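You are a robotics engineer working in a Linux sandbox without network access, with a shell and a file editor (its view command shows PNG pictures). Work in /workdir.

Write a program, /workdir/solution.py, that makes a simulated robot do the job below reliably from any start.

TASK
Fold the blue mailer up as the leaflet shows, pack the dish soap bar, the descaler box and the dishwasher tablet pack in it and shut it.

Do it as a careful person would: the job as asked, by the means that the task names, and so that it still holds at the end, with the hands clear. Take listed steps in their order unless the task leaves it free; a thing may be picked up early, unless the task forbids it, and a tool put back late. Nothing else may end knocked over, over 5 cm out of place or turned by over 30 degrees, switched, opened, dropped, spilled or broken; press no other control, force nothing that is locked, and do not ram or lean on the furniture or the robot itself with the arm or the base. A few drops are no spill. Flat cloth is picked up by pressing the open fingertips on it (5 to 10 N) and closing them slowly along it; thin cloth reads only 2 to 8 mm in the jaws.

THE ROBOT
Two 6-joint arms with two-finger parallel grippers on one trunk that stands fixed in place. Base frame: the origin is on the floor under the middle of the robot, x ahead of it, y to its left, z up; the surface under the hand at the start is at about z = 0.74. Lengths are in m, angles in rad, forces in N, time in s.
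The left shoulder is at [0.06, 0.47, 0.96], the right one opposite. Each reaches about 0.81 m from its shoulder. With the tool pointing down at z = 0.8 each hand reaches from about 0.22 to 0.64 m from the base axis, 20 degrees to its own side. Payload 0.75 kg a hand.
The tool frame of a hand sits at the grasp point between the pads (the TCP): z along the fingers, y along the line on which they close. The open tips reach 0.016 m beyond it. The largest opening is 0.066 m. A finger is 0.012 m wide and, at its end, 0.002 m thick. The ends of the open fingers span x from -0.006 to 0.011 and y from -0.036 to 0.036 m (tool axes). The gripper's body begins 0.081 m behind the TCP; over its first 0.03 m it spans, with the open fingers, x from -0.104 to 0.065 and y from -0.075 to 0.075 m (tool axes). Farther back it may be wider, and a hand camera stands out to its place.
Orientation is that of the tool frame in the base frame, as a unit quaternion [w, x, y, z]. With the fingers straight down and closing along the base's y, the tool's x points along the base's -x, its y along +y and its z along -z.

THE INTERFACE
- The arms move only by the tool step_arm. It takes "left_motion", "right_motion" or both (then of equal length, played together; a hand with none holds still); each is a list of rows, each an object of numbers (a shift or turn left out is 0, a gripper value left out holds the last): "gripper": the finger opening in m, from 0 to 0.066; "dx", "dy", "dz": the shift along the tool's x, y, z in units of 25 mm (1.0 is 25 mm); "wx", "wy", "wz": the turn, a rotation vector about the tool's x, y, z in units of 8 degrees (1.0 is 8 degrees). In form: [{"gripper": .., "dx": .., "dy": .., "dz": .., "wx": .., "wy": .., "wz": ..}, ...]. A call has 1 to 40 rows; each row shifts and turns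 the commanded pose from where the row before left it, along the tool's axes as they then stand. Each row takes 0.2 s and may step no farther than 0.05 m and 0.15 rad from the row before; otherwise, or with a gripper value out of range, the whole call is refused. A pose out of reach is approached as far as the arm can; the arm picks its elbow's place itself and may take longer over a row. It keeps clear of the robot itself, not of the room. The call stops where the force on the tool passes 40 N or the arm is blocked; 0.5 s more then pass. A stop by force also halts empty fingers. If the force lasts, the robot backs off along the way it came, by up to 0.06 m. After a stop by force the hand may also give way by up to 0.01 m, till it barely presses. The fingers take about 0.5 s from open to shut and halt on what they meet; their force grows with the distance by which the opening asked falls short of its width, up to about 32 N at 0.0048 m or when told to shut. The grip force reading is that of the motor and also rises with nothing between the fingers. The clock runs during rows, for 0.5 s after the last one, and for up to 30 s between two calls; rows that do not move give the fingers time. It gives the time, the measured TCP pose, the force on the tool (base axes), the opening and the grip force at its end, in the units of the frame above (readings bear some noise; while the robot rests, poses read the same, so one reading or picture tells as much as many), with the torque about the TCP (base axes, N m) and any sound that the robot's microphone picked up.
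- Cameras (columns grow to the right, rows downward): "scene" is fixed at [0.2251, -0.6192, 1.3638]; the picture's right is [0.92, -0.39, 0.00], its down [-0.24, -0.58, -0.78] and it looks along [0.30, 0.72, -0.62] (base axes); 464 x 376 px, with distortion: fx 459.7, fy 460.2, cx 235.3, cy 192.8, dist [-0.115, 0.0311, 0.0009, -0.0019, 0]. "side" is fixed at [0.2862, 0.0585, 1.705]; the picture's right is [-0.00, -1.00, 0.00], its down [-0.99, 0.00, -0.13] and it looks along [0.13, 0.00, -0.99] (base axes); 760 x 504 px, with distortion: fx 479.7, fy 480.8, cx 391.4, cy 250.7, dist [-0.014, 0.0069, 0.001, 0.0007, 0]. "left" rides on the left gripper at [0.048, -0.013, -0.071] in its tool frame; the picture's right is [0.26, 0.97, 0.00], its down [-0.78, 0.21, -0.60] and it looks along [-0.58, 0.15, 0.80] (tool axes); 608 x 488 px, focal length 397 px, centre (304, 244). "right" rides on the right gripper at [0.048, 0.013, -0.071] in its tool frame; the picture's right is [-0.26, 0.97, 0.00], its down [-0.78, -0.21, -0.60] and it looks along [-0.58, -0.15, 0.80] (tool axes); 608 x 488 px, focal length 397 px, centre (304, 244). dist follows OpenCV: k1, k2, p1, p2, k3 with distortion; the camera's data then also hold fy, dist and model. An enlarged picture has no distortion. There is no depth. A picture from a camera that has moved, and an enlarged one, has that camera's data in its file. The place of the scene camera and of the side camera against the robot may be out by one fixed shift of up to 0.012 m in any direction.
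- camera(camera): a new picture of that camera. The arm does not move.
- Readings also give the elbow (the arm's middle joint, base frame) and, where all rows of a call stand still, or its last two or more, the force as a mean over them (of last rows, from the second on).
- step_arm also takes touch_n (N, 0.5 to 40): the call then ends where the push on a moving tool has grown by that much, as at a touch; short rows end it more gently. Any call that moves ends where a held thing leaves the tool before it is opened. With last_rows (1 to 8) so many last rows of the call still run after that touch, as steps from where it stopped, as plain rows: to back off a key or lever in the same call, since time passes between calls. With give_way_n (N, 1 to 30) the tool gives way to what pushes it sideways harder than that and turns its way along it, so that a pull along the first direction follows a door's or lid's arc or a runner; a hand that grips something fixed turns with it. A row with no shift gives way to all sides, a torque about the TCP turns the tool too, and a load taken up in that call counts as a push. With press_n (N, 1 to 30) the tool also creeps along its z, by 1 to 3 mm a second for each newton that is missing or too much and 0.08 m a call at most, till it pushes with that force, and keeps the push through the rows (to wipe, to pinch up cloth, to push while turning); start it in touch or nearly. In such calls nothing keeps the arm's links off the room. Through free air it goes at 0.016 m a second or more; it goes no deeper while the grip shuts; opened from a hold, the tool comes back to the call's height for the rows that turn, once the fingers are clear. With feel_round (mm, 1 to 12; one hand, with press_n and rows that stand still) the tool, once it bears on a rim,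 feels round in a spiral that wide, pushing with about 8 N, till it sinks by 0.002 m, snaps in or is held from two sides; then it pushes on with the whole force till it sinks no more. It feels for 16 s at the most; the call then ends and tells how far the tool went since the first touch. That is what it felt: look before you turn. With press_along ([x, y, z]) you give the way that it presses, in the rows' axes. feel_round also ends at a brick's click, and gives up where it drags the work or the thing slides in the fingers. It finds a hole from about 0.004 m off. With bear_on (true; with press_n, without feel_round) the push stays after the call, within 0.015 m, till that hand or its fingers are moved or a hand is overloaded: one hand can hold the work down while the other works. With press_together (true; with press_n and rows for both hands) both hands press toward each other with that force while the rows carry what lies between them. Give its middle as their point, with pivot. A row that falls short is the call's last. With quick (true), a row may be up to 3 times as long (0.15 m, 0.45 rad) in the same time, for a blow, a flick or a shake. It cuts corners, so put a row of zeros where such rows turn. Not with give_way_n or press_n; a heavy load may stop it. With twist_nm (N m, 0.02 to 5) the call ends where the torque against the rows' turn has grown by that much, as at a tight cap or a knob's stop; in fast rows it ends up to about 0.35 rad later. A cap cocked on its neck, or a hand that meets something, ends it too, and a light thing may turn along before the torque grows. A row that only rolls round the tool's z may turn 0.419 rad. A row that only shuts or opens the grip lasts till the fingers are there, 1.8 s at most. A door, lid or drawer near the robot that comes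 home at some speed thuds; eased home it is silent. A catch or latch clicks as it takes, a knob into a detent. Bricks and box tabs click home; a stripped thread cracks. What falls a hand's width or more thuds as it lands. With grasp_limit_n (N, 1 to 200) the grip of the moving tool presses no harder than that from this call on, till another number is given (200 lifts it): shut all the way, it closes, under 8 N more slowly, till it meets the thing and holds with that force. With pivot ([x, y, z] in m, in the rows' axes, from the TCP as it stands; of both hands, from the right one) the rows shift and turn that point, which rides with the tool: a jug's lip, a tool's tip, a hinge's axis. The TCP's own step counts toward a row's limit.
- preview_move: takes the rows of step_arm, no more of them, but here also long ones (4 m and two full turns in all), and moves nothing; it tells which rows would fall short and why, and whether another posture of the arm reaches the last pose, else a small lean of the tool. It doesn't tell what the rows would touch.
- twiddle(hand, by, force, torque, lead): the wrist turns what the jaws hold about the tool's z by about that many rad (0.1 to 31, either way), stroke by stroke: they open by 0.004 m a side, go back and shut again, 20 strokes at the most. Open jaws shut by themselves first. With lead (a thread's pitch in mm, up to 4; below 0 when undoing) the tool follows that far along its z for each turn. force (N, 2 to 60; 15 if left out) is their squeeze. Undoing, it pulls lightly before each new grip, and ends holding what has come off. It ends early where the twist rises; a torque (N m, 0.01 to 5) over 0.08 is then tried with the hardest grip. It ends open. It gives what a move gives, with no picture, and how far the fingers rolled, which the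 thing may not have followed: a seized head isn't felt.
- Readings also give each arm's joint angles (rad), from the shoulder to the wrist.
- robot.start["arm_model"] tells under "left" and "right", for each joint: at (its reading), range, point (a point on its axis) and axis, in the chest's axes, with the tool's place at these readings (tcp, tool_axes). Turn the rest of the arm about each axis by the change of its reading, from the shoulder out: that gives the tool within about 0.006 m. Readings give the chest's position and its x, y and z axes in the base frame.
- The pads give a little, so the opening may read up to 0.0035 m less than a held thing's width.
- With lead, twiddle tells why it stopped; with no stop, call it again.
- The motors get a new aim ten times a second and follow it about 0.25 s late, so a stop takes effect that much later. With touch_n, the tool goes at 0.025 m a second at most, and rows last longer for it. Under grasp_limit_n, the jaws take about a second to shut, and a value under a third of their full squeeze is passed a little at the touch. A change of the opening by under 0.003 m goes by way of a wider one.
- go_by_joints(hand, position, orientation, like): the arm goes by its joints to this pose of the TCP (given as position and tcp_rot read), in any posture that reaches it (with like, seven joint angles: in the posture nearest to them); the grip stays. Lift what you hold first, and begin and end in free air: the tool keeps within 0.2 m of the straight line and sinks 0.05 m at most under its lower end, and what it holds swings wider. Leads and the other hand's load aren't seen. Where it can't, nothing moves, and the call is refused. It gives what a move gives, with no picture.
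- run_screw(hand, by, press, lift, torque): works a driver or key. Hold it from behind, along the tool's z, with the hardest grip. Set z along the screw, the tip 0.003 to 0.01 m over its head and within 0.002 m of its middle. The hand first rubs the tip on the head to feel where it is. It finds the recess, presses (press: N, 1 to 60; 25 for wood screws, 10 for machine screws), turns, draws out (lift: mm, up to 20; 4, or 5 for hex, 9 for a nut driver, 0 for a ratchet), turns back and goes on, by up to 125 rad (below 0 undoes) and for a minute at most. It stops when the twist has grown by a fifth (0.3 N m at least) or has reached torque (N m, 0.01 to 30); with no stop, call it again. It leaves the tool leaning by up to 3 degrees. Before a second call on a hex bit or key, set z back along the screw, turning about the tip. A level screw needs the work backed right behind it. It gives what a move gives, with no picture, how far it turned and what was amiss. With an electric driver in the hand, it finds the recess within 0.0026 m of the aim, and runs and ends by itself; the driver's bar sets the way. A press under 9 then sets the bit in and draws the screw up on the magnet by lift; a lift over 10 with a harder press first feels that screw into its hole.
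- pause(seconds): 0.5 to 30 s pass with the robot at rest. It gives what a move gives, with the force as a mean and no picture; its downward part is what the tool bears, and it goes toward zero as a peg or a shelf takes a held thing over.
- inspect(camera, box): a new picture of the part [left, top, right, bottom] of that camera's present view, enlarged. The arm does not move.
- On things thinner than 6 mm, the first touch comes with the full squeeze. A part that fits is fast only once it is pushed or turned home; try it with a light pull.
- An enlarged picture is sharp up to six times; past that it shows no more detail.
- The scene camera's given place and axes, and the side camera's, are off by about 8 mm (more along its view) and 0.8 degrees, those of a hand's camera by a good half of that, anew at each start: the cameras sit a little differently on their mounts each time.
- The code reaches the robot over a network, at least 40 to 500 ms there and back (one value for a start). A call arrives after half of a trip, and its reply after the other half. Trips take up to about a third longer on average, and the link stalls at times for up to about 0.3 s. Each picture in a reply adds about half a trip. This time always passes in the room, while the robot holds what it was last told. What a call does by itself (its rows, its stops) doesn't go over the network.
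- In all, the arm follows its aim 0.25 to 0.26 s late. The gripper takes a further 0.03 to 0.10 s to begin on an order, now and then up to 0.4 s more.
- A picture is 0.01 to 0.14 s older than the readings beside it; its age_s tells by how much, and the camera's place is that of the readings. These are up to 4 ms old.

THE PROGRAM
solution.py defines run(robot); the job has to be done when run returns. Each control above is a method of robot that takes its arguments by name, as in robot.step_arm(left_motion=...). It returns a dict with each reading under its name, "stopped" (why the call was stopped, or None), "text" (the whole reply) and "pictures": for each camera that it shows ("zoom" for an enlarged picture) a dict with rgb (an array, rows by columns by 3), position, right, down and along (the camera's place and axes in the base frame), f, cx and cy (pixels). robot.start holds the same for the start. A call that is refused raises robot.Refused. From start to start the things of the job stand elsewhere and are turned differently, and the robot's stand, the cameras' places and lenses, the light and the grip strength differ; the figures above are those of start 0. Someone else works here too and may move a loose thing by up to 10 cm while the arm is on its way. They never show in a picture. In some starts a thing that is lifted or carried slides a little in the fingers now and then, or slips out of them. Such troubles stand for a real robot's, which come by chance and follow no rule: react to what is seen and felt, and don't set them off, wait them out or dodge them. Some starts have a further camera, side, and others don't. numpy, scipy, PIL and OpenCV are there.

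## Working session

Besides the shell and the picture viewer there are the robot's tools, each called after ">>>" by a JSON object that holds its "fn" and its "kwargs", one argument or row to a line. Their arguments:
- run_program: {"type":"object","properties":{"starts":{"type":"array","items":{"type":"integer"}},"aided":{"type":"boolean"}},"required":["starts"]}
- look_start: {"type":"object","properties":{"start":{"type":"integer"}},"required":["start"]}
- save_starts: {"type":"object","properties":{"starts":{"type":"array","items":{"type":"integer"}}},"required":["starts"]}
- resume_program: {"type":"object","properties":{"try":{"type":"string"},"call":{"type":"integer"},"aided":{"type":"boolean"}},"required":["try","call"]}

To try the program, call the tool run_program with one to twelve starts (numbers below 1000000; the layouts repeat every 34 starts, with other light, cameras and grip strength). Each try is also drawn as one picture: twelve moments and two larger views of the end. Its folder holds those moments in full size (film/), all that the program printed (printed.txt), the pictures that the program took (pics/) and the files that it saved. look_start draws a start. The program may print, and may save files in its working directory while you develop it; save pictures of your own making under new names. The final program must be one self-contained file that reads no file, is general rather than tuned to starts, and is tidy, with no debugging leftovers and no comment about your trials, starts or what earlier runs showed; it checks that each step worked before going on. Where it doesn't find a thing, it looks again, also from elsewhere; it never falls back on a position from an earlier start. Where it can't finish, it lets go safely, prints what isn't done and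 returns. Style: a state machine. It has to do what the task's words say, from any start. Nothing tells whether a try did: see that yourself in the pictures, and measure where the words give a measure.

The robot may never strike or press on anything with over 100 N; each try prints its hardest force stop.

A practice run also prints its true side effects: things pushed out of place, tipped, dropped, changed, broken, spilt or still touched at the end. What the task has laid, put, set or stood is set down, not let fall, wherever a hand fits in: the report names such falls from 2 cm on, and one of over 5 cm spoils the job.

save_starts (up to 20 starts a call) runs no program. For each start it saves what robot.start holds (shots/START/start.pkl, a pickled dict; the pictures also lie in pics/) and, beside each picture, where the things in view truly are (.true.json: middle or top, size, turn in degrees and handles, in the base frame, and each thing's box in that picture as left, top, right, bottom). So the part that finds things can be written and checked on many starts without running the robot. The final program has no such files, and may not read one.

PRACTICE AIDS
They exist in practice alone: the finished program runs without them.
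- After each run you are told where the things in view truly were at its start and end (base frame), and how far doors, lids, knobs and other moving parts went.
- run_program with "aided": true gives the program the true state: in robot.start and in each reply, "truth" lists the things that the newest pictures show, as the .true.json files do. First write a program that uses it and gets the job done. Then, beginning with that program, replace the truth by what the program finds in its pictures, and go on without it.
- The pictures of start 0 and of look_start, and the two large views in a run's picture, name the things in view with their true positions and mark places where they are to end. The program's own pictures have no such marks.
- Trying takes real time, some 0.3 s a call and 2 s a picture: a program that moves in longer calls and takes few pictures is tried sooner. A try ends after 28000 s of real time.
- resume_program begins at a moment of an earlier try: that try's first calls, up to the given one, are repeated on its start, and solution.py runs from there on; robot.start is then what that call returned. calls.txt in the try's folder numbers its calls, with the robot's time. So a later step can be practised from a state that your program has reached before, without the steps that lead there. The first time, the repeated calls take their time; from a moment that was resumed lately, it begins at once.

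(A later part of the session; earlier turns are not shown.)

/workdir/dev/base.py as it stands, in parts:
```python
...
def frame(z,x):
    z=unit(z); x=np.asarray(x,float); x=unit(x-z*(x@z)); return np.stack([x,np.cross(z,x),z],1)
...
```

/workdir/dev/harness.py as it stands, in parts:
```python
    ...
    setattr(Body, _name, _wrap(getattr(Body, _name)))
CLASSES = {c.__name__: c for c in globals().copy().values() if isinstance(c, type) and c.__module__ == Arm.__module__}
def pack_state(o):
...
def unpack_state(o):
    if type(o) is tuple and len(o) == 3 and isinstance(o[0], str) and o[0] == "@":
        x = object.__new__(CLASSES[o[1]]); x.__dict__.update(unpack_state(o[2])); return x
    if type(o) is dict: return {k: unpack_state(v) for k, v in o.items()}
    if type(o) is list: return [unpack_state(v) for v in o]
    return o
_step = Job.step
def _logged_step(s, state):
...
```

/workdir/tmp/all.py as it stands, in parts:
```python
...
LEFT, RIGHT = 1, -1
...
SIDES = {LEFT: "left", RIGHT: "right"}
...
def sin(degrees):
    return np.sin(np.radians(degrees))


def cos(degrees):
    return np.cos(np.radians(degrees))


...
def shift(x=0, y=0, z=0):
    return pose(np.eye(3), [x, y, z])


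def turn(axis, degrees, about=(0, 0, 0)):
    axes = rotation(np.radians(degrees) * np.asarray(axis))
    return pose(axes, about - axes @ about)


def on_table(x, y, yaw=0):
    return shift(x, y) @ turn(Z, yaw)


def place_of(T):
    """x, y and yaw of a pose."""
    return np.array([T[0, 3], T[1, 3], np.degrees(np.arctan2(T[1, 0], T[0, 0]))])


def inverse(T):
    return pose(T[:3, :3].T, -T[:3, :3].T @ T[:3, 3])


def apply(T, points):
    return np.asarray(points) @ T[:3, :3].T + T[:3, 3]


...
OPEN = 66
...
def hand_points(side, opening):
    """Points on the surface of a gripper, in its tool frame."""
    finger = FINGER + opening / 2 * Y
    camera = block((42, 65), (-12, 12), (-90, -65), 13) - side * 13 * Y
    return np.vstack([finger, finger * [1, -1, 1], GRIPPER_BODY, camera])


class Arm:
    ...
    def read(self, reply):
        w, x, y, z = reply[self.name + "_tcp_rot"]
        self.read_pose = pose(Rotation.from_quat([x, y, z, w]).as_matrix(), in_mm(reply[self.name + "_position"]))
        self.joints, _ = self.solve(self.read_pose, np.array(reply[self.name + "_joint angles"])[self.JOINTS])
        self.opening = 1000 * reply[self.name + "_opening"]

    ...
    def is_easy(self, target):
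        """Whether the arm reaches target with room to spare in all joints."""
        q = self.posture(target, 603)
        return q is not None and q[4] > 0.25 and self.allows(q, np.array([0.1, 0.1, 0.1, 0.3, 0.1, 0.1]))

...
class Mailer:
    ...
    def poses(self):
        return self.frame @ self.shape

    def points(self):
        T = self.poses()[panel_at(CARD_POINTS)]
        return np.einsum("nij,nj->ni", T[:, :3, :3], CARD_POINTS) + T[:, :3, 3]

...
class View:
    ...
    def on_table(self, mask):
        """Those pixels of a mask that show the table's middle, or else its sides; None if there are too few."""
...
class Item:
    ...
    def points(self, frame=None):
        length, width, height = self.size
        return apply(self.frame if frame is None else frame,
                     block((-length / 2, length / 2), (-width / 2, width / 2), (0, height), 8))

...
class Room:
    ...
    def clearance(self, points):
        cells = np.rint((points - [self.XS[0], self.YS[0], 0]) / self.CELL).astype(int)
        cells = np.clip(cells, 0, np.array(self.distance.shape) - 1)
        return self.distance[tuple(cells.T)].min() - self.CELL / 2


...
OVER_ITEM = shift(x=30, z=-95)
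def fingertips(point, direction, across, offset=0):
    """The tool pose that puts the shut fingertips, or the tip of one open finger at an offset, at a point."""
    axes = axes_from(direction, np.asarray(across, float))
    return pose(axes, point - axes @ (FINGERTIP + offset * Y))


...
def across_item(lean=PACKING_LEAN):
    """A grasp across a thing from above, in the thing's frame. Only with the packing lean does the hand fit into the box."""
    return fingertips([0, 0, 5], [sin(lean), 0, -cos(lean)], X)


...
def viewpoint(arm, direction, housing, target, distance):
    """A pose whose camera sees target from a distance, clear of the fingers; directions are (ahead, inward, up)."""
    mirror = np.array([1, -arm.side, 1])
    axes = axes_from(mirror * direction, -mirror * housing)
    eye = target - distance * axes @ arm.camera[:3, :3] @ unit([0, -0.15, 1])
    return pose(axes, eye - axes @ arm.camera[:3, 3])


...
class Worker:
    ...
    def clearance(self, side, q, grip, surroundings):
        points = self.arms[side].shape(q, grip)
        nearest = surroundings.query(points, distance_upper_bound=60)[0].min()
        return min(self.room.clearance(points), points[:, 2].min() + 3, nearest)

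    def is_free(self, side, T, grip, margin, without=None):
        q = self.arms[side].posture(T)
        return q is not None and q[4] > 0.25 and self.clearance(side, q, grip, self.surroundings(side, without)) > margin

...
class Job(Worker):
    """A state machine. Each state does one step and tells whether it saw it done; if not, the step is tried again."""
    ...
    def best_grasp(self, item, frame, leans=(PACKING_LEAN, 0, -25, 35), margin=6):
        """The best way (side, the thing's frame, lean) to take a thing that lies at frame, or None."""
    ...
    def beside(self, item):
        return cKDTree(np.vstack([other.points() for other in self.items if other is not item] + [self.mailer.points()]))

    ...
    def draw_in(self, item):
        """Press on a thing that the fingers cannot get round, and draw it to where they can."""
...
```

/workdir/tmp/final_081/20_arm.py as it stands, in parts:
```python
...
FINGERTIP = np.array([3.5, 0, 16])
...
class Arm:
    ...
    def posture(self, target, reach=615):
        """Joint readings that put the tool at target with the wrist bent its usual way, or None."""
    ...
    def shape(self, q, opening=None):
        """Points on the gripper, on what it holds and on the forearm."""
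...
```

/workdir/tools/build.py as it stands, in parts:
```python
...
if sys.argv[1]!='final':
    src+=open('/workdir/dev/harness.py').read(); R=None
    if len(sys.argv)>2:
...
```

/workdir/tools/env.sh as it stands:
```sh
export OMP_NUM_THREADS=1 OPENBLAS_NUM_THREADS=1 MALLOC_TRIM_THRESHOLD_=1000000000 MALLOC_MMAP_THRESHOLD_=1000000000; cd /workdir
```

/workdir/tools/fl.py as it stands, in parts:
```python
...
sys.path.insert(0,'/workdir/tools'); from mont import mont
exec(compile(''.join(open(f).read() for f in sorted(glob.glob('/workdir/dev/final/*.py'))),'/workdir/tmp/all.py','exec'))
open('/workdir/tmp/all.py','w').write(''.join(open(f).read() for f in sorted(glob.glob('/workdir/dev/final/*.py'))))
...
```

View /workdir/runs/086_start249/film.png

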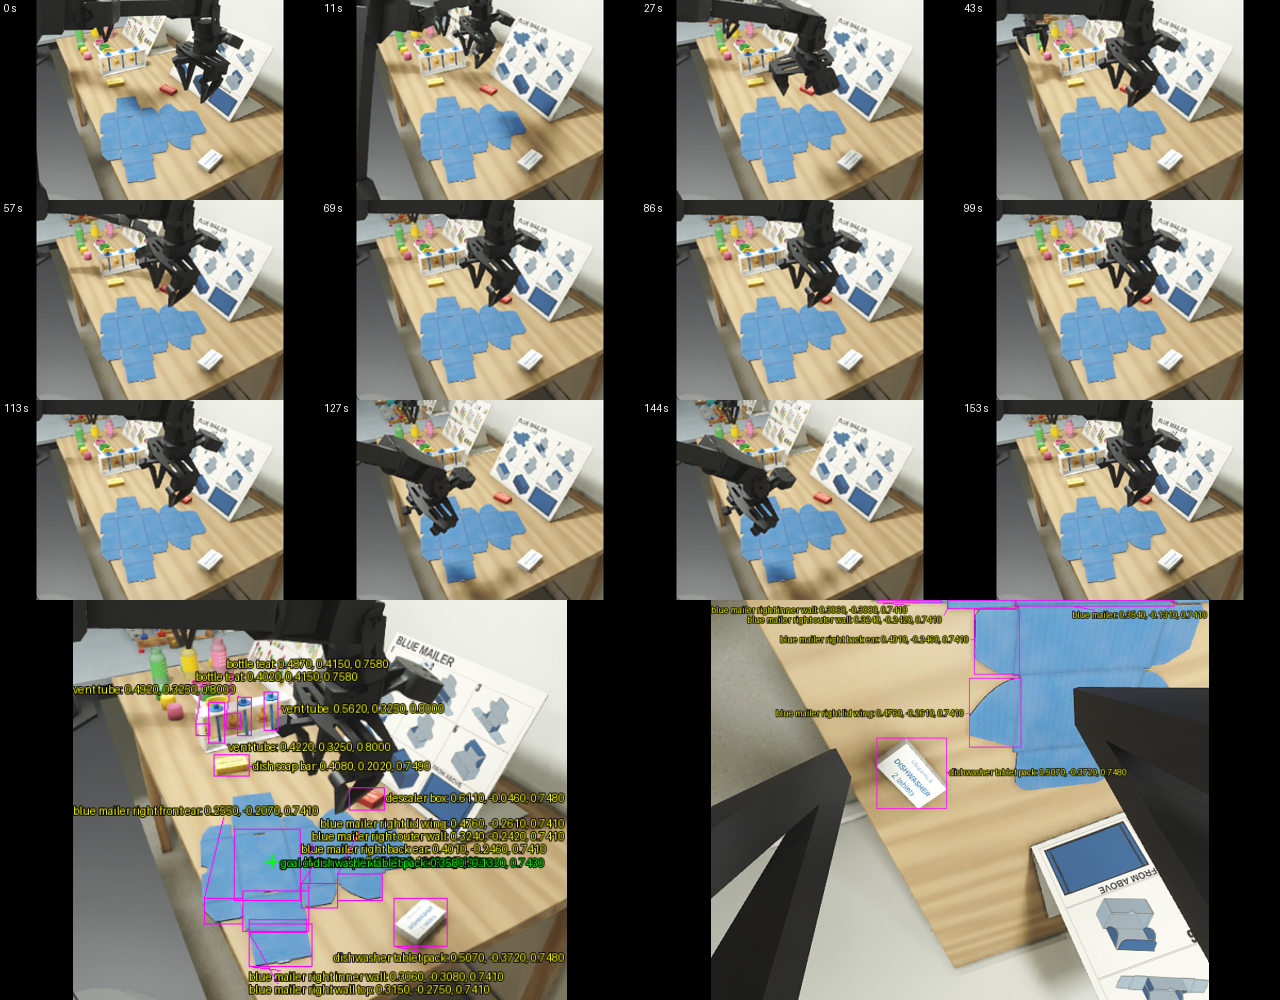

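```bash
cd /workdir && . tools/env.sh && cat dev/final/60_room.py && grep -n "def is_easy" -B22 -A10 dev/final/20_arm.py && grep -n "def across_item" -B2 -A8 dev/final/75_poses.py; grep -n "PACKING_LEAN =\|OVER_ITEM =\|PACKING_LEAN, " dev/final/75_poses.py; cat tools/audit2.py | head -60
```

```text
# ---------------------------------------------------------------- the room

class Room:
    """The table's edges, and a map of what stands round the work place: the robot's stand, the rack, the leaflet."""

    CELL = 5
    XS, YS, ZS = np.arange(100, 801, CELL), np.arange(-560, 561, CELL), np.arange(0, 301, CELL)
    CELLS = grid(XS, YS, [0])[:, :, 0]
    STAND_EDGE, STAND_HEIGHT, RACK_HEIGHT, LEAFLET_SLOPE = 180, 88, 112, 2

    def __init__(self):
        self.front, self.right, self.rack = self.XS[0], self.YS[0], self.YS[-1]
        self.set_heights(np.zeros(self.CELLS.shape[:2]))

    def find_edges(self, views, blank):
        """The table ends at a straight line beyond which all is greyer than the wood."""
        def step(points, outward):
            total = 0
            for view in views:
                beyond = points + 5 * outward
                greyer = view.seen_at(view.blueness, beyond) - view.seen_at(view.blueness, points - 5 * outward)
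                floor = (view.seen_at(view.light, beyond) > 0.3) & (view.seen_at(view.blue, beyond) == 0)
                total += view.seen_at(view.wood, points - 5 * outward) * floor * np.clip(greyer - 0.04, 0, 0.15)
            return total

        x, y = blank[:2, 3]
        self.front = self.XS[(step(self.CELLS, -X).sum(1) * (self.XS < x - 40)).argmax()]
        self.right = self.YS[(step(self.CELLS, -Y).sum(0) * (self.YS < y - 150)).argmax()]

    def on_table(self, points, margin=0):
        return (points[..., 0] > self.front + margin) & (points[..., 1] > self.right + margin)

    def find_obstacles(self, views, loose):
        """Whatever hides the wood and is not one of the loose things (given as points) is in the way."""
        wood = sum(view.seen_at(view.wood, self.CELLS) for view in views)
        other = sum(view.seen_at((1 - view.wood) * (view.light > 0.6), self.CELLS) for view in views)
        taken = cKDTree(loose[:, :2]).query(self.CELLS[..., :2])[0] < 14
        blocked = self.on_table(self.CELLS, 10) & ~taken & (wood < np.maximum(other, 0.5))
        blocked &= ndimage.binary_opening(blocked, np.ones((5, 5)), border_value=1)
        beside = blocked & (np.abs(self.CELLS[..., 0] - 420) < 100) & (self.CELLS[..., 1] > 180)
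        self.rack = self.CELLS[beside, 1].min(initial=self.YS[-1])
        heights = self.LEAFLET_SLOPE * self.CELL * np.cumsum(blocked, axis=0) * blocked
        self.set_heights(np.where(self.YS > self.rack - 15, self.RACK_HEIGHT * blocked, heights))

    def set_heights(self, heights):
        self.heights = heights
        solid = self.ZS < np.where(self.XS[:, None] <= self.STAND_EDGE, self.STAND_HEIGHT, heights)[..., None]
        self.distance = np.int16(self.CELL * (ndimage.distance_transform_edt(~solid) - ndimage.distance_transform_edt(solid)))

    def clearance(self, points):
        cells = np.rint((points - [self.XS[0], self.YS[0], 0]) / self.CELL).astype(int)
        cells = np.clip(cells, 0, np.array(self.distance.shape) - 1)
        return self.distance[tuple(cells.T)].min() - self.CELL / 2


96-
97-    @property
98-    def aim(self):
99-        return self.pose_at(self.goal)
100-
101-    def allows(self, q, margin=0.03):
102-        return bool((q > self.limits[:, 0] + margin).all() and (q < self.limits[:, 1] - margin).all())
103-
104-    def posture(self, target, reach=615):
105-        """Joint readings that put the tool at target with the wrist bent its usual way, or None."""
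106-        target = inverse(self.base) @ target
107-        if np.linalg.norm(apply(target, -200 * Z) - self.points[1]) > reach:
108-            return None
109-        for roll, spin in ((0, 0), (1.3, -2), (-1.3, 2)):
110-            q, found = self.solve(target, np.array([0.9, 0.4, 1.8, roll, 0.9, spin]))
111-            if q[4] < 0:
112-                q, found = self.solve(target, q + [0, 0, 0, np.pi, -2 * q[4], np.pi])
113-            q = (q - self.offsets + np.pi) % (2 * np.pi) - np.pi
114-            if found and self.allows(q):
115-                return q
116-        return None
117-
118:    def is_easy(self, target):
119-        """Whether the arm reaches target with room to spare in all joints."""
120-        q = self.posture(target, 603)
121-        return q is not None and q[4] > 0.25 and self.allows(q, np.array([0.1, 0.1, 0.1, 0.3, 0.1, 0.1]))
122-
123-    def trace(self, poses):
124-        """Joint readings along poses that follow on from the present aim."""
125-        q, path = self.goal + self.offsets, []
126-        for T in poses:
127-            q, found = self.solve(inverse(self.base) @ T, q)
128-            if not (found and self.allows(q - self.offsets)):
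143-
144-
145:def across_item(lean=PACKING_LEAN):
146-    """A grasp across a thing from above, in the thing's frame. Only with the packing lean does the hand fit into the box."""
147-    return fingertips([0, 0, 5], [sin(lean), 0, -cos(lean)], X)
148-
149-
150-def on_tuck(side, tuck=0, back=89):
151-    """A pinch on the tuck flap from the side, with the lid upright."""
152-    grip = fingertips([TUCK_CREASE + 28, side * 36, 0], [-cos(76), -side * sin(76), 0], [sin(76), -side * cos(76), 0])
153-    return panel_poses({"back": back, "tuck": tuck})["tuck"] @ grip
3:PACKING_LEAN = 15
4:OVER_ITEM = shift(x=30, z=-95)
"""audit.py LAYOUTS: commanded poses that are out of reach near the chosen places though the stage's listed poses are not"""
src=open('/workdir/tools/mock.py').read().split("if __name__")[0]; exec(src)
ST={"lift the front wall":"lift front","lift the back wall":"lift back","stand the back wall up":"stand back","stand the front wall up":"stand front"}
ST|={k:("right" if "right" in k else "left") for k in Job.STATES if "ears" in k or "raise" in k or "lock" in k}
ST|={k:"closing" for k in ("fold the left wing","fold the right wing","fold the tuck flap","shut the lid")}
REC=collections.defaultdict(list)
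_m=Body.move
def mv(b,targets,*a,**k):
    j=b.robot.job; fs=[f for f in traceback.extract_stack() if f.name in vars(Job) or f.name in vars(Worker)]; names=[f.name for f in fs]
    if j.state in ST and not {'drag','carry','make_room','withdraw'}&set(names):
        w=[f for f in fs if f.name in vars(Job)][-1]
        for side,ps in targets.items():
            for i,T in enumerate(ps): REC[ST[j.state]].append((side,inverse(j.mailer.frame)@T,"%s:%d.%d"%(w.name,w.lineno,i)))
    return _m(b,targets,*a,**k)
Body.move=mv
_r=Worker.reach
def rc(s,side,T,grip):
    if s.state in ST and not {'drag','carry','make_room'}&{f.name for f in traceback.extract_stack()}:
        w=[f for f in traceback.extract_stack() if f.name in vars(Job)][-1]; REC[ST[s.state]].append((side,T,"%s:%d.reach"%(w.name,w.lineno)))
    return _r(s,side,T,grip)
Worker.reach=rc
def new(n):
    m=Mock(n); j=m.job=Dry(m); j.n=n; TR[1].clear(); TR[-1].clear(); return j
j=new(0); j.run(); Body.move=_m; Worker.reach=_r

rng=np.random.default_rng(int(sys.argv[1])); j=new(int(sys.argv[1]))
for stage in STAGES:
    bad=collections.Counter(); ok=0; tried=0; ex={}
    while ok<int(sys.argv[2]) and tried<900:
        tried+=1; pl=[rng.uniform(265,435),rng.uniform(-170,110),rng.uniform(-30,30)]; P=on_table(*pl)
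        if not all(j.arms[s].is_easy(P@T) for s,T,_ in STAGES[stage]): continue
        F=P@on_table(*rng.uniform(-1,1,3)*[8,8,4])
        if not all(j.arms[s].posture(F@T) is not None for s,T,_ in STAGES[stage]): continue
        ok+=1; Q={}
        for s,T,w in REC[stage]:
            a=j.arms[s]
            if w.endswith('reach') or s not in Q: q=a.posture(F@T); good=q is not None
            else: q,good=a.solve(F@T,Q[s]); good=good and a.allows(q)
            if not good: k=SIDES[s][0]+' '+w; bad[k]+=1; ex[k]=(np.round(pl),None if q is None else q.round(1)); break
            Q[s]=q
    print(stage,'ok',ok,'of',tried,[(k,v,*ex[k]) for k,v in bad.items()]); sys.stdout.flush()
```

```bash
cd /workdir && . tools/env.sh && cat > tools/st.py <<'EOF'
"""exec this; load(run_dir, call or name) -> job as it was at that mark, with the current sources"""
import glob,pickle,sys
exec(''.join(open(f).read() for f in sorted(glob.glob('/workdir/dev/final/*.py'))))
_h=open('/workdir/dev/harness.py').read()
import zlib as _zl
class Proxy: pass
exec(_h[_h.index('CLASSES = '):_h.index('_step = Job.step')])
def load(d,k):
    M=pickle.load(open('/workdir/runs/%s/marks.pkl'%d,'rb'))
    R=[m for m in M if m[1]==k or m[0]==k][0]
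    return unpack_state(pickle.loads(_zl.decompress(R[2])))
def plan(j,path,extra=()):
    import cv2
    h=j.room.heights; img=cv2.cvtColor(np.uint8(255-np.clip(h,0,200)*(h>0)-40*(h>0)),cv2.COLOR_GRAY2BGR); img=cv2.resize(img,None,fx=4,fy=4,interpolation=cv2.INTER_NEAREST)
    def dots(P,c,r=1):
        for p in P: cv2.circle(img,(int((p[1]+562)/5*4),int((p[0]-98)/5*4)),r,c,-1)
    dots(j.mailer.points(),(255,120,0))
    for it,c in zip(j.items,((0,0,255),(0,160,0),(0,200,220))):
        if it.frame is not None: dots(it.points(),c)
    for P,c,r in extra: dots(P,c,r)
    cv2.imwrite(path,img[::-1,::-1])
EOF
cat > tmp/a1.py <<'EOF'
exec(open('/workdir/tools/st.py').read())
j=load('086_start249',56); it=j.items[0]; print(place_of(it.frame),it.size,{k:np.round(place_of(v)) for k,v in j.places.items()})
plan(j,'/workdir/tmp/a.png')
print('item clearance',j.room.clearance(it.points()),'gap',j.beside(it).query(it.points())[0].min())
for lean in (15,0,-25,35):
  for side in SIDES:
    for way in (it.frame,it.frame@turn(Z,180)):
        T=way@across_item(lean); poses=(T,T@OVER_ITEM,T@shift(z=-40)); hand=hand_points(side,OPEN)
        print(lean,side,round(place_of(way)[2]),[j.arms[side].is_easy(w) for w in poses[:2]],j.room.clearance(apply(T,hand)),[j.is_free(side,w,OPEN,2,it) for w in poses])
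def touching(heading, lean):
    toward = np.array([cos(heading), sin(heading), 0])
    return fingertips(it.frame[:3, 3] + (it.size[2] + 1) * Z, -sin(lean) * toward - cos(lean) * Z, -toward)
for side in SIDES:
  for lean in (15,25,35,45):
    print(side,lean,[(h,int(j.arms[side].is_easy(touching(h,lean))),int(j.room.clearance(apply(touching(h,lean),hand_points(side,24))))) for h in range(90,280,20)])
EOF
python3 tmp/a1.py
```

```text
[604.5 -46.5 -72. ] [68. 40. 17.] {'left': array([375., -50.,   0.]), 'closing': array([375., -50.,   0.]), 'stand back': array([375., -50.,   0.]), 'lift front': array([375., -50.,   0.]), 'lift back': array([365., -20.,   0.]), 'stand front': array([375., -50.,   0.]), 'right': array([375.,  10.,   0.])}
item clearance 42.5 gap 36.668669202684384
15 1 -72 [False, False] 37.5 [False, False, False]
15 1 108 [False, False] 26.5 [False, False, False]
15 -1 -72 [False, False] 37.5 [False, False, False]
15 -1 108 [False, False] 26.5 [False, False, False]
0 1 -72 [False, False] 33.5 [False, False, False]
0 1 108 [False, False] 33.5 [False, False, False]
0 -1 -72 [False, False] 33.5 [False, False, False]
0 -1 108 [False, False] 33.5 [False, False, False]
-25 1 -72 [False, False] 23.5 [False, False, False]
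-25 1 108 [False, False] 37.5 [False, False, False]
-25 -1 -72 [False, False] 23.5 [False, False, False]
-25 -1 108 [False, False] 37.5 [False, False, False]
35 1 -72 [False, False] 37.5 [False, False, False]
35 1 108 [False, False] 12.5 [False, False, False]
35 -1 -72 [False, False] 37.5 [False, False, False]
35 -1 108 [False, False] 12.5 [False, False, False]
1 15 [(90, 0, 41), (110, 0, 55), (130, 0, 58), (150, 0, 63), (170, 0, 68), (190, 0, 68), (210, 0, 63), (230, 0, 58), (250, 0, 55), (270, 0, 44)]
1 25 [(90, 0, 37), (110, 0, 57), (130, 0, 58), (150, 0, 63), (170, 0, 68), (190, 0, 68), (210, 0, 63), (230, 0, 58), (250, 0, 58), (270, 0, 41)]
1 35 [(90, 0, 27), (110, 0, 52), (130, 0, 58), (150, 0, 63), (170, 0, 68), (190, 0, 68), (210, 0, 63), (230, 0, 58), (250, 0, 58), (270, 0, 35)]
1 45 [(90, 0, 19), (110, 0, 50), (130, 0, 62), (150, 0, 63), (170, 0, 68), (190, 0, 68), (210, 0, 63), (230, 0, 62), (250, 0, 58), (270, 0, 28)]
-1 15 [(90, 0, 41), (110, 0, 55), (130, 0, 58), (150, 0, 63), (170, 0, 68), (190, 0, 68), (210, 0, 63), (230, 0, 58), (250, 0, 55), (270, 0, 44)]
-1 25 [(90, 0, 37), (110, 0, 57), (130, 0, 58), (150, 0, 63), (170, 0, 68), (190, 0, 68), (210, 0, 63), (230, 0, 58), (250, 0, 58), (270, 0, 41)]
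-1 35 [(90, 0, 27), (110, 0, 52), (130, 0, 58), (150, 0, 63), (170, 0, 68), (190, 1, 68), (210, 1, 63), (230, 1, 58), (250, 0, 58), (270, 0, 35)]
-1 45 [(90, 0, 19), (110, 0, 50), (130, 0, 62), (150, 0, 63), (170, 0, 68), (190, 1, 68), (210, 0, 63), (230, 1, 62), (250, 1, 58), (270, 0, 28)]
```

View /workdir/tmp/a.png

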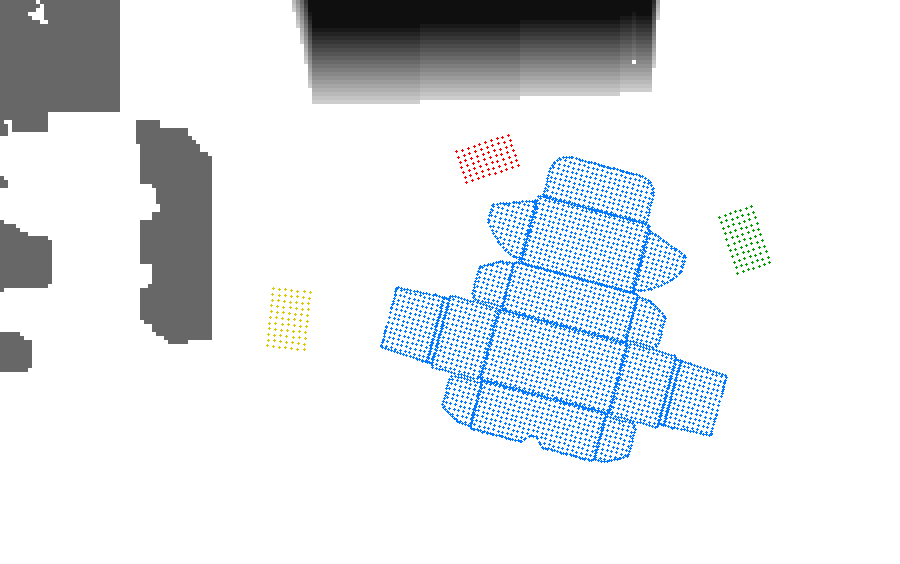

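```bash
cd /workdir && . tools/env.sh && nproc && cp -r dev/final tmp/final_086 && cat > tools/mc.py <<'EOF'
"""mc.py N [only]: items moved 5-10 cm in logged states: graspable / drawable / stuck"""
exec(open('/workdir/tools/st.py').read())
import collections,multiprocessing,os,time
runs={}
for d in sorted(glob.glob('/workdir/runs/07[5-9]_*/marks.pkl')+glob.glob('/workdir/runs/08[036]_*/marks.pkl')):
    n=d.split('/')[-2]; M=[m[0] for m in pickle.load(open(d,'rb'))]
    if 'lay the blank straight' in M and 'pack the descaler box' in M: runs[int(n.split('start')[1])%34]=n
class Got(Exception): pass
def _t(s,side,T,grip): raise Got((side,T))
Job.travel=_t
def cases(a):
    lay,state=a; j=load(runs[lay],state); rng=np.random.default_rng(lay); out=[]
    for k,it in enumerate(j.items):
        n=0
        while n<int(sys.argv[1]):
            r,w=rng.uniform(50,100),rng.uniform(0,360); f=shift(r*cos(w),r*sin(w))@it.frame; P=it.points(f)
            if j.room.on_table(P,5).all() and j.room.clearance(P)>8 and j.beside(it).query(P)[0].min()>8: n+=1; out.append((lay,state,k,f))
            else: n+=0.02
    return out
def test(c):
    lay,state,k,f=c; j=load(runs[lay],state); it=j.items[k]; it.frame=f; t=time.time()
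    if j.best_grasp(it,f): return 'grasp',0
    try: j.draw_in(it)
    except Got: return 'draw',time.time()-t
    except Trouble: return 'stuck',time.time()-t
if __name__=='__main__':
  with multiprocessing.Pool(os.cpu_count()) as p:
    if len(sys.argv)>2: C=pickle.load(open('/workdir/tmp/mc_hard.pkl','rb'))
    else: C=sum(p.map(cases,[(l,s) for l in runs for s in ('lay the blank straight','pack the descaler box')]),[])
    R=p.map(test,C,4)
  if len(sys.argv)<3: pickle.dump([c for c,r in zip(C,R) if r[0]!='grasp'],open('/workdir/tmp/mc_hard.pkl','wb'))
  print(len(runs),sorted(collections.Counter((c[1][:4],r[0]) for c,r in zip(C,R)).items()),'slowest %.0f s'%max(r[1] for r in R))
  print(' '.join('%d%s%d(%d,%d)'%(c[0],c[1][0],c[2],*c[3][:2,3]) for c,r in zip(C,R) if r[0]=='stuck')[:2500])
EOF
time timeout 560 python3 tools/mc.py 4
```

```text
1
32 [(('lay ', 'draw'), 39), (('lay ', 'grasp'), 340), (('lay ', 'stuck'), 5), (('pack', 'draw'), 42), (('pack', 'grasp'), 329), (('pack', 'stuck'), 13)] slowest 2 s
11l0(635,14) 18p2(665,117) 18p2(663,115) 25p1(686,-144) 3p2(627,202) 3p2(645,130) 30p0(636,267) 5l0(643,0) 5l0(678,104) 5p0(647,80) 7p2(632,201) 7p2(663,113) 9p2(714,186) 9p2(695,145) 20p2(685,227) 21l0(676,135) 21p0(676,135) 12l0(266,338)
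real	0m25.398s
user	0m47.870s
sys	0m0.492s
```

```bash
cd /workdir && . tools/env.sh && python3 - <<'EOF'
import pickle,glob,numpy as np
# where items were found after being moved by someone else (from the logged truth)
for f in sorted(glob.glob('runs/07[2-9]_*/log.pkl')+glob.glob('runs/08*/log.pkl')):
    last={}; out=[]
    try: L=pickle.load(open(f,'rb'))
    except Exception: continue
    for e in L:
        if e['kind']=='view' and e['truth']:
            for t in e['truth']:
                if t['name'] in ('dish soap bar','descaler box','dishwasher tablet pack'):
                    c=np.array(t['centre'])*1000; p=last.get(t['name'])
                    if p is not None and c[2]<752 and p[0][2]<752 and 25<np.linalg.norm(c-p[0])<105 and abs(t['yaw']-p[1])<1.5 and 'draw_in' not in e['where']: out.append('%s(%d,%d)->(%d,%d)'%(t['name'][:4],*p[0][:2],*c[:2]))
                    last[t['name']]=(c,t['yaw'])
    if out: print(f.split('/')[1],' '.join(out))
EOF
```

```text
072_start146 dish(498,-284)->(480,-196)
072_start148 desc(278,285)->(263,253)
072_start163 desc(604,176)->(602,211)
073_start145 desc(318,267)->(304,231)
073_start148 desc(278,285)->(280,248)
073_start163 desc(604,176)->(602,211)
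074_start157 desc(596,146)->(567,195)
075_start160 dish(610,-163)->(554,-165)
075_start162 dish(328,-313)->(418,-349)
077_start211 dish(285,-56)->(270,-24)
077_start213 desc(318,267)->(302,299)
080_start225 desc(596,146)->(565,197)
080_start228 desc(592,206)->(589,243) dish(610,-163)->(553,-166)
083_start231 desc(604,176)->(602,212)
086_start241 desc(238,165)->(319,174)
086_start247 desc(318,267)->(299,297)
086_start249 desc(590,37)->(611,-46)
086_start250 desc(278,285)->(300,252)
```

```bash
cd /workdir && . tools/env.sh && cat > tmp/a2.py <<'EOF'
import sys; sys.argv=['x','1','only']; __name__='m'
exec(open('/workdir/tools/mc.py').read())
C=pickle.load(open('/workdir/tmp/mc_hard.pkl','rb'))
runs[99]='086_start249'; C.append((99,'lay the blank straight',0,on_table(604.5,-46.5,-72)))
for c in C:
    if test(c)[0]!='stuck': continue
    lay,state,k,f=c; j=load(runs[lay],state); it=j.items[k]; it.frame=f
    def touching(heading, lean):
        toward = np.array([cos(heading), sin(heading), 0])
        return fingertips(it.frame[:3, 3] + (it.size[2] + 1) * Z, -sin(lean) * toward - cos(lean) * Z, -toward)
    out=[]
    for lean in (15,25,35,45,55):
        H=[(s,touching(h,lean)) for s in SIDES for h in range(90,450,10)]
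        a=[x for x in H if j.arms[x[0]].is_easy(x[1])]; b=[x for x in a if j.is_free(*x,24,4,it)]
        cc=[x for x in b if j.arms[x[0]].is_easy(shift(z=70)@x[1]) and j.is_free(x[0],shift(z=70)@x[1],24,4,it)]
        out.append('%d:%d/%d/%d'%(lean,len(a),len(b),len(cc)))
    print(lay,state[:3],k,np.round(place_of(f)),'clr',j.room.clearance(it.points()),'rack',j.room.rack,*out)
EOF
python3 tmp/a2.py
```

```text
11 lay 0 [636.  15. 108.] clr 12.5 rack 300.0 15:0/0/0 25:0/0/0 35:0/0/0 45:0/0/0 55:0/0/0
18 pac 2 [666. 118.   0.] clr 17.5 rack 345.0 15:0/0/0 25:0/0/0 35:0/0/0 45:4/4/4 55:2/0/0
18 pac 2 [664. 115.   0.] clr 12.5 rack 345.0 15:0/0/0 25:0/0/0 35:0/0/0 45:4/4/4 55:2/0/0
25 pac 1 [ 687. -144.   60.] clr 27.5 rack 450.0 15:0/0/0 25:0/0/0 35:0/0/0 45:4/4/3 55:3/0/0
3 pac 2 [628. 202.  30.] clr 47.5 rack 245.0 15:6/0/0 25:10/0/0 35:12/0/0 45:10/1/1 55:10/0/0
3 pac 2 [645. 130.  30.] clr 37.5 rack 245.0 15:0/0/0 25:0/0/0 35:6/3/3 45:6/3/3 55:6/0/0
30 pac 0 [636. 267.  60.] clr 15.5 rack 295.0 15:11/0/0 25:13/0/0 35:12/0/0 45:10/1/1 55:12/0/0
5 lay 0 [643.   1. 162.] clr 62.5 rack 295.0 15:0/0/0 25:0/0/0 35:0/0/0 45:0/0/0 55:0/0/0
5 lay 0 [679. 105. 162.] clr 68.5 rack 295.0 15:0/0/0 25:0/0/0 35:0/0/0 45:2/2/2 55:0/0/0
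5 pac 0 [647.  81.   0.] clr 76.5 rack 295.0 15:0/0/0 25:0/0/0 35:1/1/1 45:4/4/4 55:3/0/0
7 pac 2 [632. 201.   0.] clr 33.5 rack 245.0 15:6/0/0 25:9/0/0 35:12/0/0 45:10/1/1 55:9/0/0
7 pac 2 [664. 114.   0.] clr 32.5 rack 245.0 15:0/0/0 25:0/0/0 35:0/0/0 45:4/2/2 55:2/0/0
9 pac 2 [714. 186.   0.] clr 57.5 rack 300.0 15:0/0/0 25:0/0/0 35:0/0/0 45:0/0/0 55:1/0/0
9 pac 2 [695. 146.   0.] clr 17.5 rack 300.0 15:0/0/0 25:0/0/0 35:0/0/0 45:0/0/0 55:1/0/0
20 pac 2 [685. 228.   0.] clr 15.5 rack 295.0 15:0/0/0 25:2/0/0 35:6/0/0 45:7/0/0 55:6/0/0
21 lay 0 [677. 135.  54.] clr 11.5 rack 400.0 15:0/0/0 25:0/0/0 35:2/2/2 45:5/5/5 55:3/0/0
21 pac 0 [677. 135.  54.] clr 11.5 rack 400.0 15:0/0/0 25:0/0/0 35:2/2/2 45:5/5/5 55:3/0/0
12 lay 0 [266. 338.  24.] clr 17.5 rack 300.0 15:27/0/0 25:33/2/2 35:34/1/1 45:34/2/2 55:34/0/0
99 lay 0 [604. -46. -72.] clr 42.5 rack 300.0 15:0/0/0 25:0/0/0 35:5/5/5 45:5/5/5 55:4/0/0
```

```bash
cd /workdir && . tools/env.sh && awk '$1>=111 && $1<=170' runs/086_start247/moves.txt | grep calibrate | cut -d'|' -f1,2 | cut -c1-120 | head -18; cat > tmp/a3.py <<'EOF'
exec(open('/workdir/tools/st.py').read())
for k in (111,140):
  j=load('086_start247',k); print(place_of(j.mailer.frame),j.room.rack,[np.round(place_of(i.frame)) for i in j.items])
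  for direction,housing,(x,out,z),d in j.CALIBRATION:
    T=viewpoint(j.arms[LEFT],direction,housing,apply(j.mailer.frame,[x,out,z]),d); q=j.arms[LEFT].posture(T)
    if q is not None: print(direction,np.round(apply(inverse(j.mailer.frame)@T,FINGERTIP)),q.round(2),j.room.clearance(j.arms[LEFT].shape(q,OPEN)))
print(j.arms[LEFT].limits)
EOF
python3 tmp/a3.py; grep -n "def shape" -A22 dev/final/20_arm.py
```

```text
118 210s calibrate:1833 | L -7 49 148 e -2 2 0 r0.3 F -4 2 -0 g66 
120 213s calibrate:1833 | L -43 135 86 e 0 1 1 r0.2 F 2 -4 -2 g66 
122 217s calibrate:1833 | L 72 124 108 e 0 3 -10 r0.7 F 2 -2 -1 g66 
123 218s calibrate:1833 | L 73 123 106 e 1 1 -12 r0.4 F 3 -3 -1 g66 
125 222s calibrate:1833 | L 6 173 137 e 1 -0 9 r0.8 F -2 1 -0 g66 
147 254s calibrate:1833 | L -7 45 147 e -2 -2 -1 r0.4 F -3 3 -0 g66 
149 257s calibrate:1833 | L -42 137 86 e 1 2 0 r0.3 F 3 -3 -2 g66 
151 262s calibrate:1833 | L 3 173 127 e -2 -0 -1 r0.3 F 2 -2 -0 g66 
153 264s calibrate:1833 | L 83 130 102 e -2 -1 -1 r0.8 F -3 4 -1 g66 
155 269s calibrate:1833 | L 47 132 108 e 2 1 -0 r0.5 F 3 -2 -1 g66 
157 272s calibrate:1833 | L 44 223 109 e 2 1 0 r0.5 F 3 -2 -1 g66 
159 282s calibrate:1833 | L 88 181 116 e -12 5 0 r51.4 F -3 1 1 g66 
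160 284s calibrate:1833 | L 100 175 117 e 0 -1 1 r0.5 F -2 0 2 g66 
162 292s calibrate:1833 | L -80 190 113 e 1 -1 -2 r0.3 F 1 0 2 g66 
164 295s calibrate:1833 | L -25 128 119 e 1 0 1 r0.2 F -2 2 2 g66 
166 299s calibrate:1834 | L -17 366 256 e -1 -0 1 r0.4 F 0 -0 -1 g66 
167 301s calibrate:1833 | L -17 367 257 e -2 1 3 r0.4 F -0 0 -2 g66 
169 303s calibrate:1833 | L -17 367 257 e -1 1 3 r0.5 F 1 0 -2 g66 
[374.38796525 -40.62225014  -1.10564802] 300.0 [array([320., 265., 150.]), array([ 563., -311.,   30.]), array([615., 195.,   0.])]
(0, 0.2, -1) [ -5.  47. 148.] [0.94 0.7  1.06 0.06 1.29 0.87] 188.5
(0, 0.2, -1) [-43. 134.  86.] [0.88 0.48 1.67 0.1  0.91 0.74] 121.5
(0, 0.35, -1) [  5. 173. 127.] [ 0.71  0.38  1.69  0.27  0.94 -1.09] 112.5
(0, 0, -1) [ 85. 132. 103.] [ 0.78  0.88  0.85 -0.07  1.47 -0.83] 164.5
(0.25, 0.15, -1) [ 45. 131. 109.] [ 0.86  0.54  1.49 -0.18  0.9  -2.24] 141.5
(0, 1, -2) [ 42. 222. 108.] [ 0.51  0.4   1.78  0.5   0.87 -2.3 ] 46.5
(0, 1, -1.2) [100. 176. 115.] [0.46 0.58 1.54 0.78 0.94 2.87] 50.5
(-0.3, 1, -0.7) [115. 169. 110.] [0.36 0.84 1.26 0.99 1.31 2.1 ] 4.5
(0, 1, -0.4) [ 84. 209.  99.] [0.27 0.7  1.78 1.44 1.18 1.54] -32.5
(0, 1, -0.75) [ 49. 183. 148.] [0.41 0.43 1.84 1.16 0.96 1.11] 15.5
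(0, 1, -0.5) [ 19. 175. 116.] [ 0.41  0.52  1.99  1.51  1.03 -0.12] -12.5
(0, 1, -0.65) [-81. 190. 114.] [ 0.53  0.28  2.35  1.61  0.88 -0.95] 56.5
(0, 1, -1) [-26. 128. 118.] [ 0.67  0.38  1.96  1.13  0.7  -0.31] 82.5
[374.36337419 -40.44959679  -1.10508249] 300.0 [array([320., 265., 150.]), array([ 563., -311.,   30.]), array([615., 195.,   0.])]
(0, 0.2, -1) [ -5.  47. 148.] [0.94 0.7  1.06 0.06 1.29 0.87] 188.5
(0, 0.2, -1) [-43. 134.  86.] [0.88 0.48 1.67 0.1  0.91 0.74] 121.5
(0, 0.35, -1) [  5. 173. 127.] [ 0.71  0.38  1.69  0.27  0.94 -1.09] 112.5
(0, 0, -1) [ 85. 132. 103.] [ 0.77  0.88  0.85 -0.07  1.47 -0.83] 164.5
(0.25, 0.15, -1) [ 45. 131. 109.] [ 0.86  0.54  1.5  -0.18  0.9  -2.24] 139.5
(0, 1, -2) [ 42. 222. 108.] [ 0.51  0.4   1.78  0.5   0.87 -2.3 ] 46.5
(0, 1, -1.2) [100. 176. 115.] [0.46 0.58 1.54 0.78 0.94 2.87] 50.5
(-0.3, 1, -0.7) [115. 169. 110.] [0.36 0.84 1.26 0.99 1.31 2.1 ] 4.5
(0, 1, -0.4) [ 84. 209.  99.] [0.27 0.7  1.78 1.44 1.18 1.54] -32.5
(0, 1, -0.75) [ 49. 183. 148.] [0.41 0.43 1.84 1.16 0.96 1.11] 15.5
(0, 1, -0.5) [ 19. 175. 116.] [ 0.41  0.52  1.99  1.51  1.03 -0.12] -12.5
(0, 1, -0.65) [-81. 190. 114.] [ 0.53  0.28  2.35  1.61  0.88 -0.95] 56.5
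(0, 1, -1) [-26. 128. 118.] [ 0.67  0.38  1.96  1.13  0.7  -0.31] 82.5
[[-3.05433  3.05433]
 [-1.81514  1.22173]
 [ 0.03491  3.10669]
 [-3.05433  3.05433]
 [-1.8326   2.19911]
 [-3.05433  3.05433]]
187:    def shape(self, q, opening=None):
188-        """Points on the gripper, on what it holds and on the forearm."""
189-        T, points, axes = self.chain(q + self.offsets)
190-        hand = np.vstack([hand_points(self.side, self.grip if opening is None else opening), self.held])
191-        across = axes_from(axes[3], axes[4])
192-        ring = 35 * np.array([[cos(a), sin(a), 0] for a in range(0, 360, 45)]) @ across.T
193-        spine = points[4] - np.arange(0, 300, 30)[:, None] * across[:, 2] * np.sign(across[:, 2] @ (points[4] - points[2]))
194-        return apply(self.base, np.vstack([apply(T, hand), (spine[:, None] + ring).reshape(-1, 3)]))
195-
196-
```

```bash
cd /workdir && for d in runs/07[5-9]_* runs/08[036]_*; do grep -h "^shut lid.* ok" $d/states.txt 2>/dev/null | grep -o " fr[0-9]*" ; done | sort | uniq -c | tr '\n' ' '; echo; for s in 239 247 240; do echo $s; grep -E "lead_tuck_in|shut:" runs/086_start$s/moves.txt | cut -d'|' -f1,2,3 | cut -c1-150 | awk '/lead_tuck_in/{f=1} f' | head -13; done
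```

```text
      1  fr78       2  fr81       1  fr82       8  fr84      11  fr85       9  fr86       4  fr87       1  fr88 
239
799 1364s lead_tuck_in:2290 | L -12 83 68 e 1 4 -3 r3.1 F -1 1 18 g40 | R 55 -7 219 e -4 1 -1 r0.2 F -4 -4 -1 g54 
800 1365s lead_tuck_in:2291 | L -12 83 68 e 1 4 -3 r3.1 F -1 0 17 g40 | R 56 -5 189 e -2 3 -0 r0.4 F -0 1 1 g54 
801 1366s lead_tuck_in:2292 | L -12 83 68 e 1 4 -3 r3.1 F -1 1 16 g40 | R 60 -11 188 e 2 -2 -2 r0.5 F 4 4 -0 g54 
802 1370s lead_tuck_in:2294 | L -12 83 68 e 1 4 -3 r3.1 F 0 0 18 g40 | R 37 -11 139 e 1 -3 -2 r0.4 F 0 0 4 g54 
803 1372s lead_tuck_in:2297 | L -12 83 68 e 1 4 -3 r3.1 F -1 1 17 g40 | R 19 -11 137 e 2 -3 1 r0.6 F 2 3 2 g43 
804 1374s lead_tuck_in:2299 | L -12 83 68 e 0 4 -3 r3.3 F -1 1 18 g40 | R 3 -10 125 e 2 -2 1 r0.7 F 3 4 4 g43 
805 1376s lead_tuck_in:2299 | L -12 83 68 e 1 4 -3 r3.2 F -1 1 18 g40 | R -8 -10 111 e 2 -2 3 r0.8 F 1 2 3 g44 
806 1377s lead_tuck_in:2299 | L -12 83 68 e 1 4 -3 r3.2 F -0 1 18 g40 | R -16 -9 92 e -0 -1 -1 r1.0 F -0 0 5 g44 
807 1379s lead_tuck_in:2299 | L -12 83 68 e 1 4 -3 r3.2 F -0 0 18 g40 | R -21 -8 75 e -3 0 -2 r0.8 F -3 -1 5 g44 
808 1381s lead_tuck_in:2304 | L -12 83 68 e 1 4 -3 r3.2 F 0 0 17 g40 | R -19 -10 83 e 6 -2 2 r0.6 F -1 -1 4 g47 
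809 1382s lead_tuck_in:2305 | L -12 83 68 e 0 4 -3 r3.3 F -0 0 18 g40 | R -24 -12 87 e 10 -4 2 r1.2 F 0 -2 3 g66 
810 1384s shut:2318 | L -12 83 68 e 0 4 -3 r3.3 F -1 -0 16 g40 | R -39 -17 63 e 7 -9 -4 r1.6 F -1 -2 16 g66 
811 1388s shut:2319 | L -12 83 68 e 1 4 -3 r3.3 F -1 1 18 g40 | R -39 -17 63 e 7 -9 -4 r1.4 F 0 -2 15 g66 
247
832 1566s lead_tuck_in:2290 | L -12 80 70 e 0 2 0 r3.2 F 0 1 21 g40 | R 49 -7 218 e -4 1 -1 r0.5 F -4 -5 -2 g54 
833 1567s lead_tuck_in:2291 | L -12 80 70 e 0 2 0 r3.2 F 1 1 20 g40 | R 51 -6 190 e -1 2 0 r0.4 F 1 1 2 g54 
834 1569s lead_tuck_in:2292 | L -12 80 70 e 0 2 0 r3.2 F 0 1 21 g40 | R 53 -11 189 e 0 -2 -0 r0.5 F -4 -3 -1 g54 
835 1573s lead_tuck_in:2294 | L -12 80 70 e 0 3 0 r3.2 F -1 0 20 g40 | R 35 -10 138 e 0 -1 -3 r0.7 F 1 1 6 g54 
836 1575s lead_tuck_in:2297 | L -12 80 70 e 0 3 0 r3.2 F -0 1 20 g40 | R 16 -10 134 e 1 -2 -0 r0.2 F 4 3 2 g43 
837 1577s lead_tuck_in:2299 | L -12 80 70 e 0 3 0 r3.2 F -1 1 20 g40 | R 2 -10 125 e 2 -1 3 r0.7 F 2 3 4 g43 
838 1579s lead_tuck_in:2299 | L -12 80 70 e 1 3 0 r3.2 F 0 1 21 g40 | R -9 -9 111 e 1 -1 3 r0.9 F 1 1 3 g44 
839 1581s lead_tuck_in:2299 | L -12 81 68 e 0 3 -2 r3.6 F 0 1 19 g40 | R -14 -8 91 e 1 0 -1 r0.5 F 2 1 6 g53 
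840 1583s lead_tuck_in:2299 | L -12 81 68 e 0 4 -2 r3.7 F 0 1 18 g40 | R -13 -8 87 e 6 0 10 r0.9 F -3 -6 16 g53 
841 1586s lead_tuck_in:2301 | L -14 80 68 e -1 3 -3 r4.1 F -0 -1 18 g40 | R -9 -7 111 e -9 1 -12 r1.8 F -4 0 -5 g53 
842 1587s lead_tuck_in:2302 | L -14 80 67 e -1 3 -3 r4.0 F 0 1 18 g40 | R 1 -11 115 e 1 -3 -8 r1.3 F -1 -2 -2 g66 
843 1589s lead_tuck_in:2302 | L -14 80 67 e -1 3 -3 r4.1 F -0 -0 17 g40 | R -9 -18 189 e 2 0 -1 r0.3 F -0 0 -4 g66 
844 1591s shut:2309 | L -13 77 69 e -0 -0 -2 r0.7 F -2 2 0 g40 | R -9 -18 189 e 3 0 0 r0.3 F -1 0 -1 g66 
240
709 1081s lead_tuck_in:2290 | L -15 81 68 e -3 2 -2 r4.2 F 1 1 17 g40 | R 56 -6 218 e -3 2 -2 r0.4 F -4 -5 -1 g54 
710 1082s lead_tuck_in:2291 | L -15 81 68 e -3 2 -2 r4.3 F -0 1 17 g40 | R 57 -6 186 e -2 2 -4 r0.3 F 1 1 1 g54 
711 1083s lead_tuck_in:2292 | L -15 81 68 e -3 2 -2 r4.3 F -1 0 17 g40 | R 59 -9 191 e 0 -0 1 r0.3 F 2 1 -1 g54 
712 1087s lead_tuck_in:2294 | L -15 81 68 e -3 2 -2 r4.3 F 1 2 16 g40 | R 36 -10 141 e -0 -2 0 r0.3 F 1 -0 5 g54 
713 1089s lead_tuck_in:2297 | L -15 81 68 e -3 2 -2 r4.3 F -1 -0 16 g40 | R 17 -10 139 e 1 -2 3 r0.4 F 3 3 3 g43 
714 1091s lead_tuck_in:2299 | L -15 82 68 e -3 2 -3 r4.4 F 0 1 17 g40 | R 2 -9 127 e 1 -1 3 r0.9 F 2 3 3 g43 
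715 1092s lead_tuck_in:2299 | L -15 82 68 e -3 2 -3 r4.4 F 0 1 17 g40 | R -9 -9 113 e 1 -1 5 r1.0 F 2 2 4 g44 
716 1094s lead_tuck_in:2299 | L -15 82 68 e -2 2 -2 r4.4 F 1 -1 18 g40 | R -20 -8 91 e -4 0 -2 r1.0 F 2 1 3 g42 
717 1096s lead_tuck_in:2299 | L -15 82 68 e -3 2 -3 r4.5 F -0 0 16 g40 | R -24 -8 75 e -5 0 -2 r0.8 F -3 -1 9 g43 
718 1098s lead_tuck_in:2304 | L -15 82 68 e -3 2 -3 r4.5 F -0 0 17 g40 | R -23 -10 82 e 2 -1 1 r0.2 F -2 -2 3 g47 
719 1099s lead_tuck_in:2305 | L -15 81 68 e -3 2 -3 r4.5 F -0 1 17 g40 | R -27 -12 86 e 7 -3 0 r0.8 F 0 -2 2 g66 
720 1101s shut:2318 | L -15 81 68 e -3 2 -3 r4.5 F 0 -1 16 g40 | R -40 -16 64 e 6 -8 -3 r1.0 F 0 -3 14 g66 
721 1105s shut:2319 | L -15 82 68 e -2 2 -3 r4.4 F 0 2 17 g40 | R -40 -16 64 e 6 -8 -3 r1.0 F 2 -2 15 g66 
```

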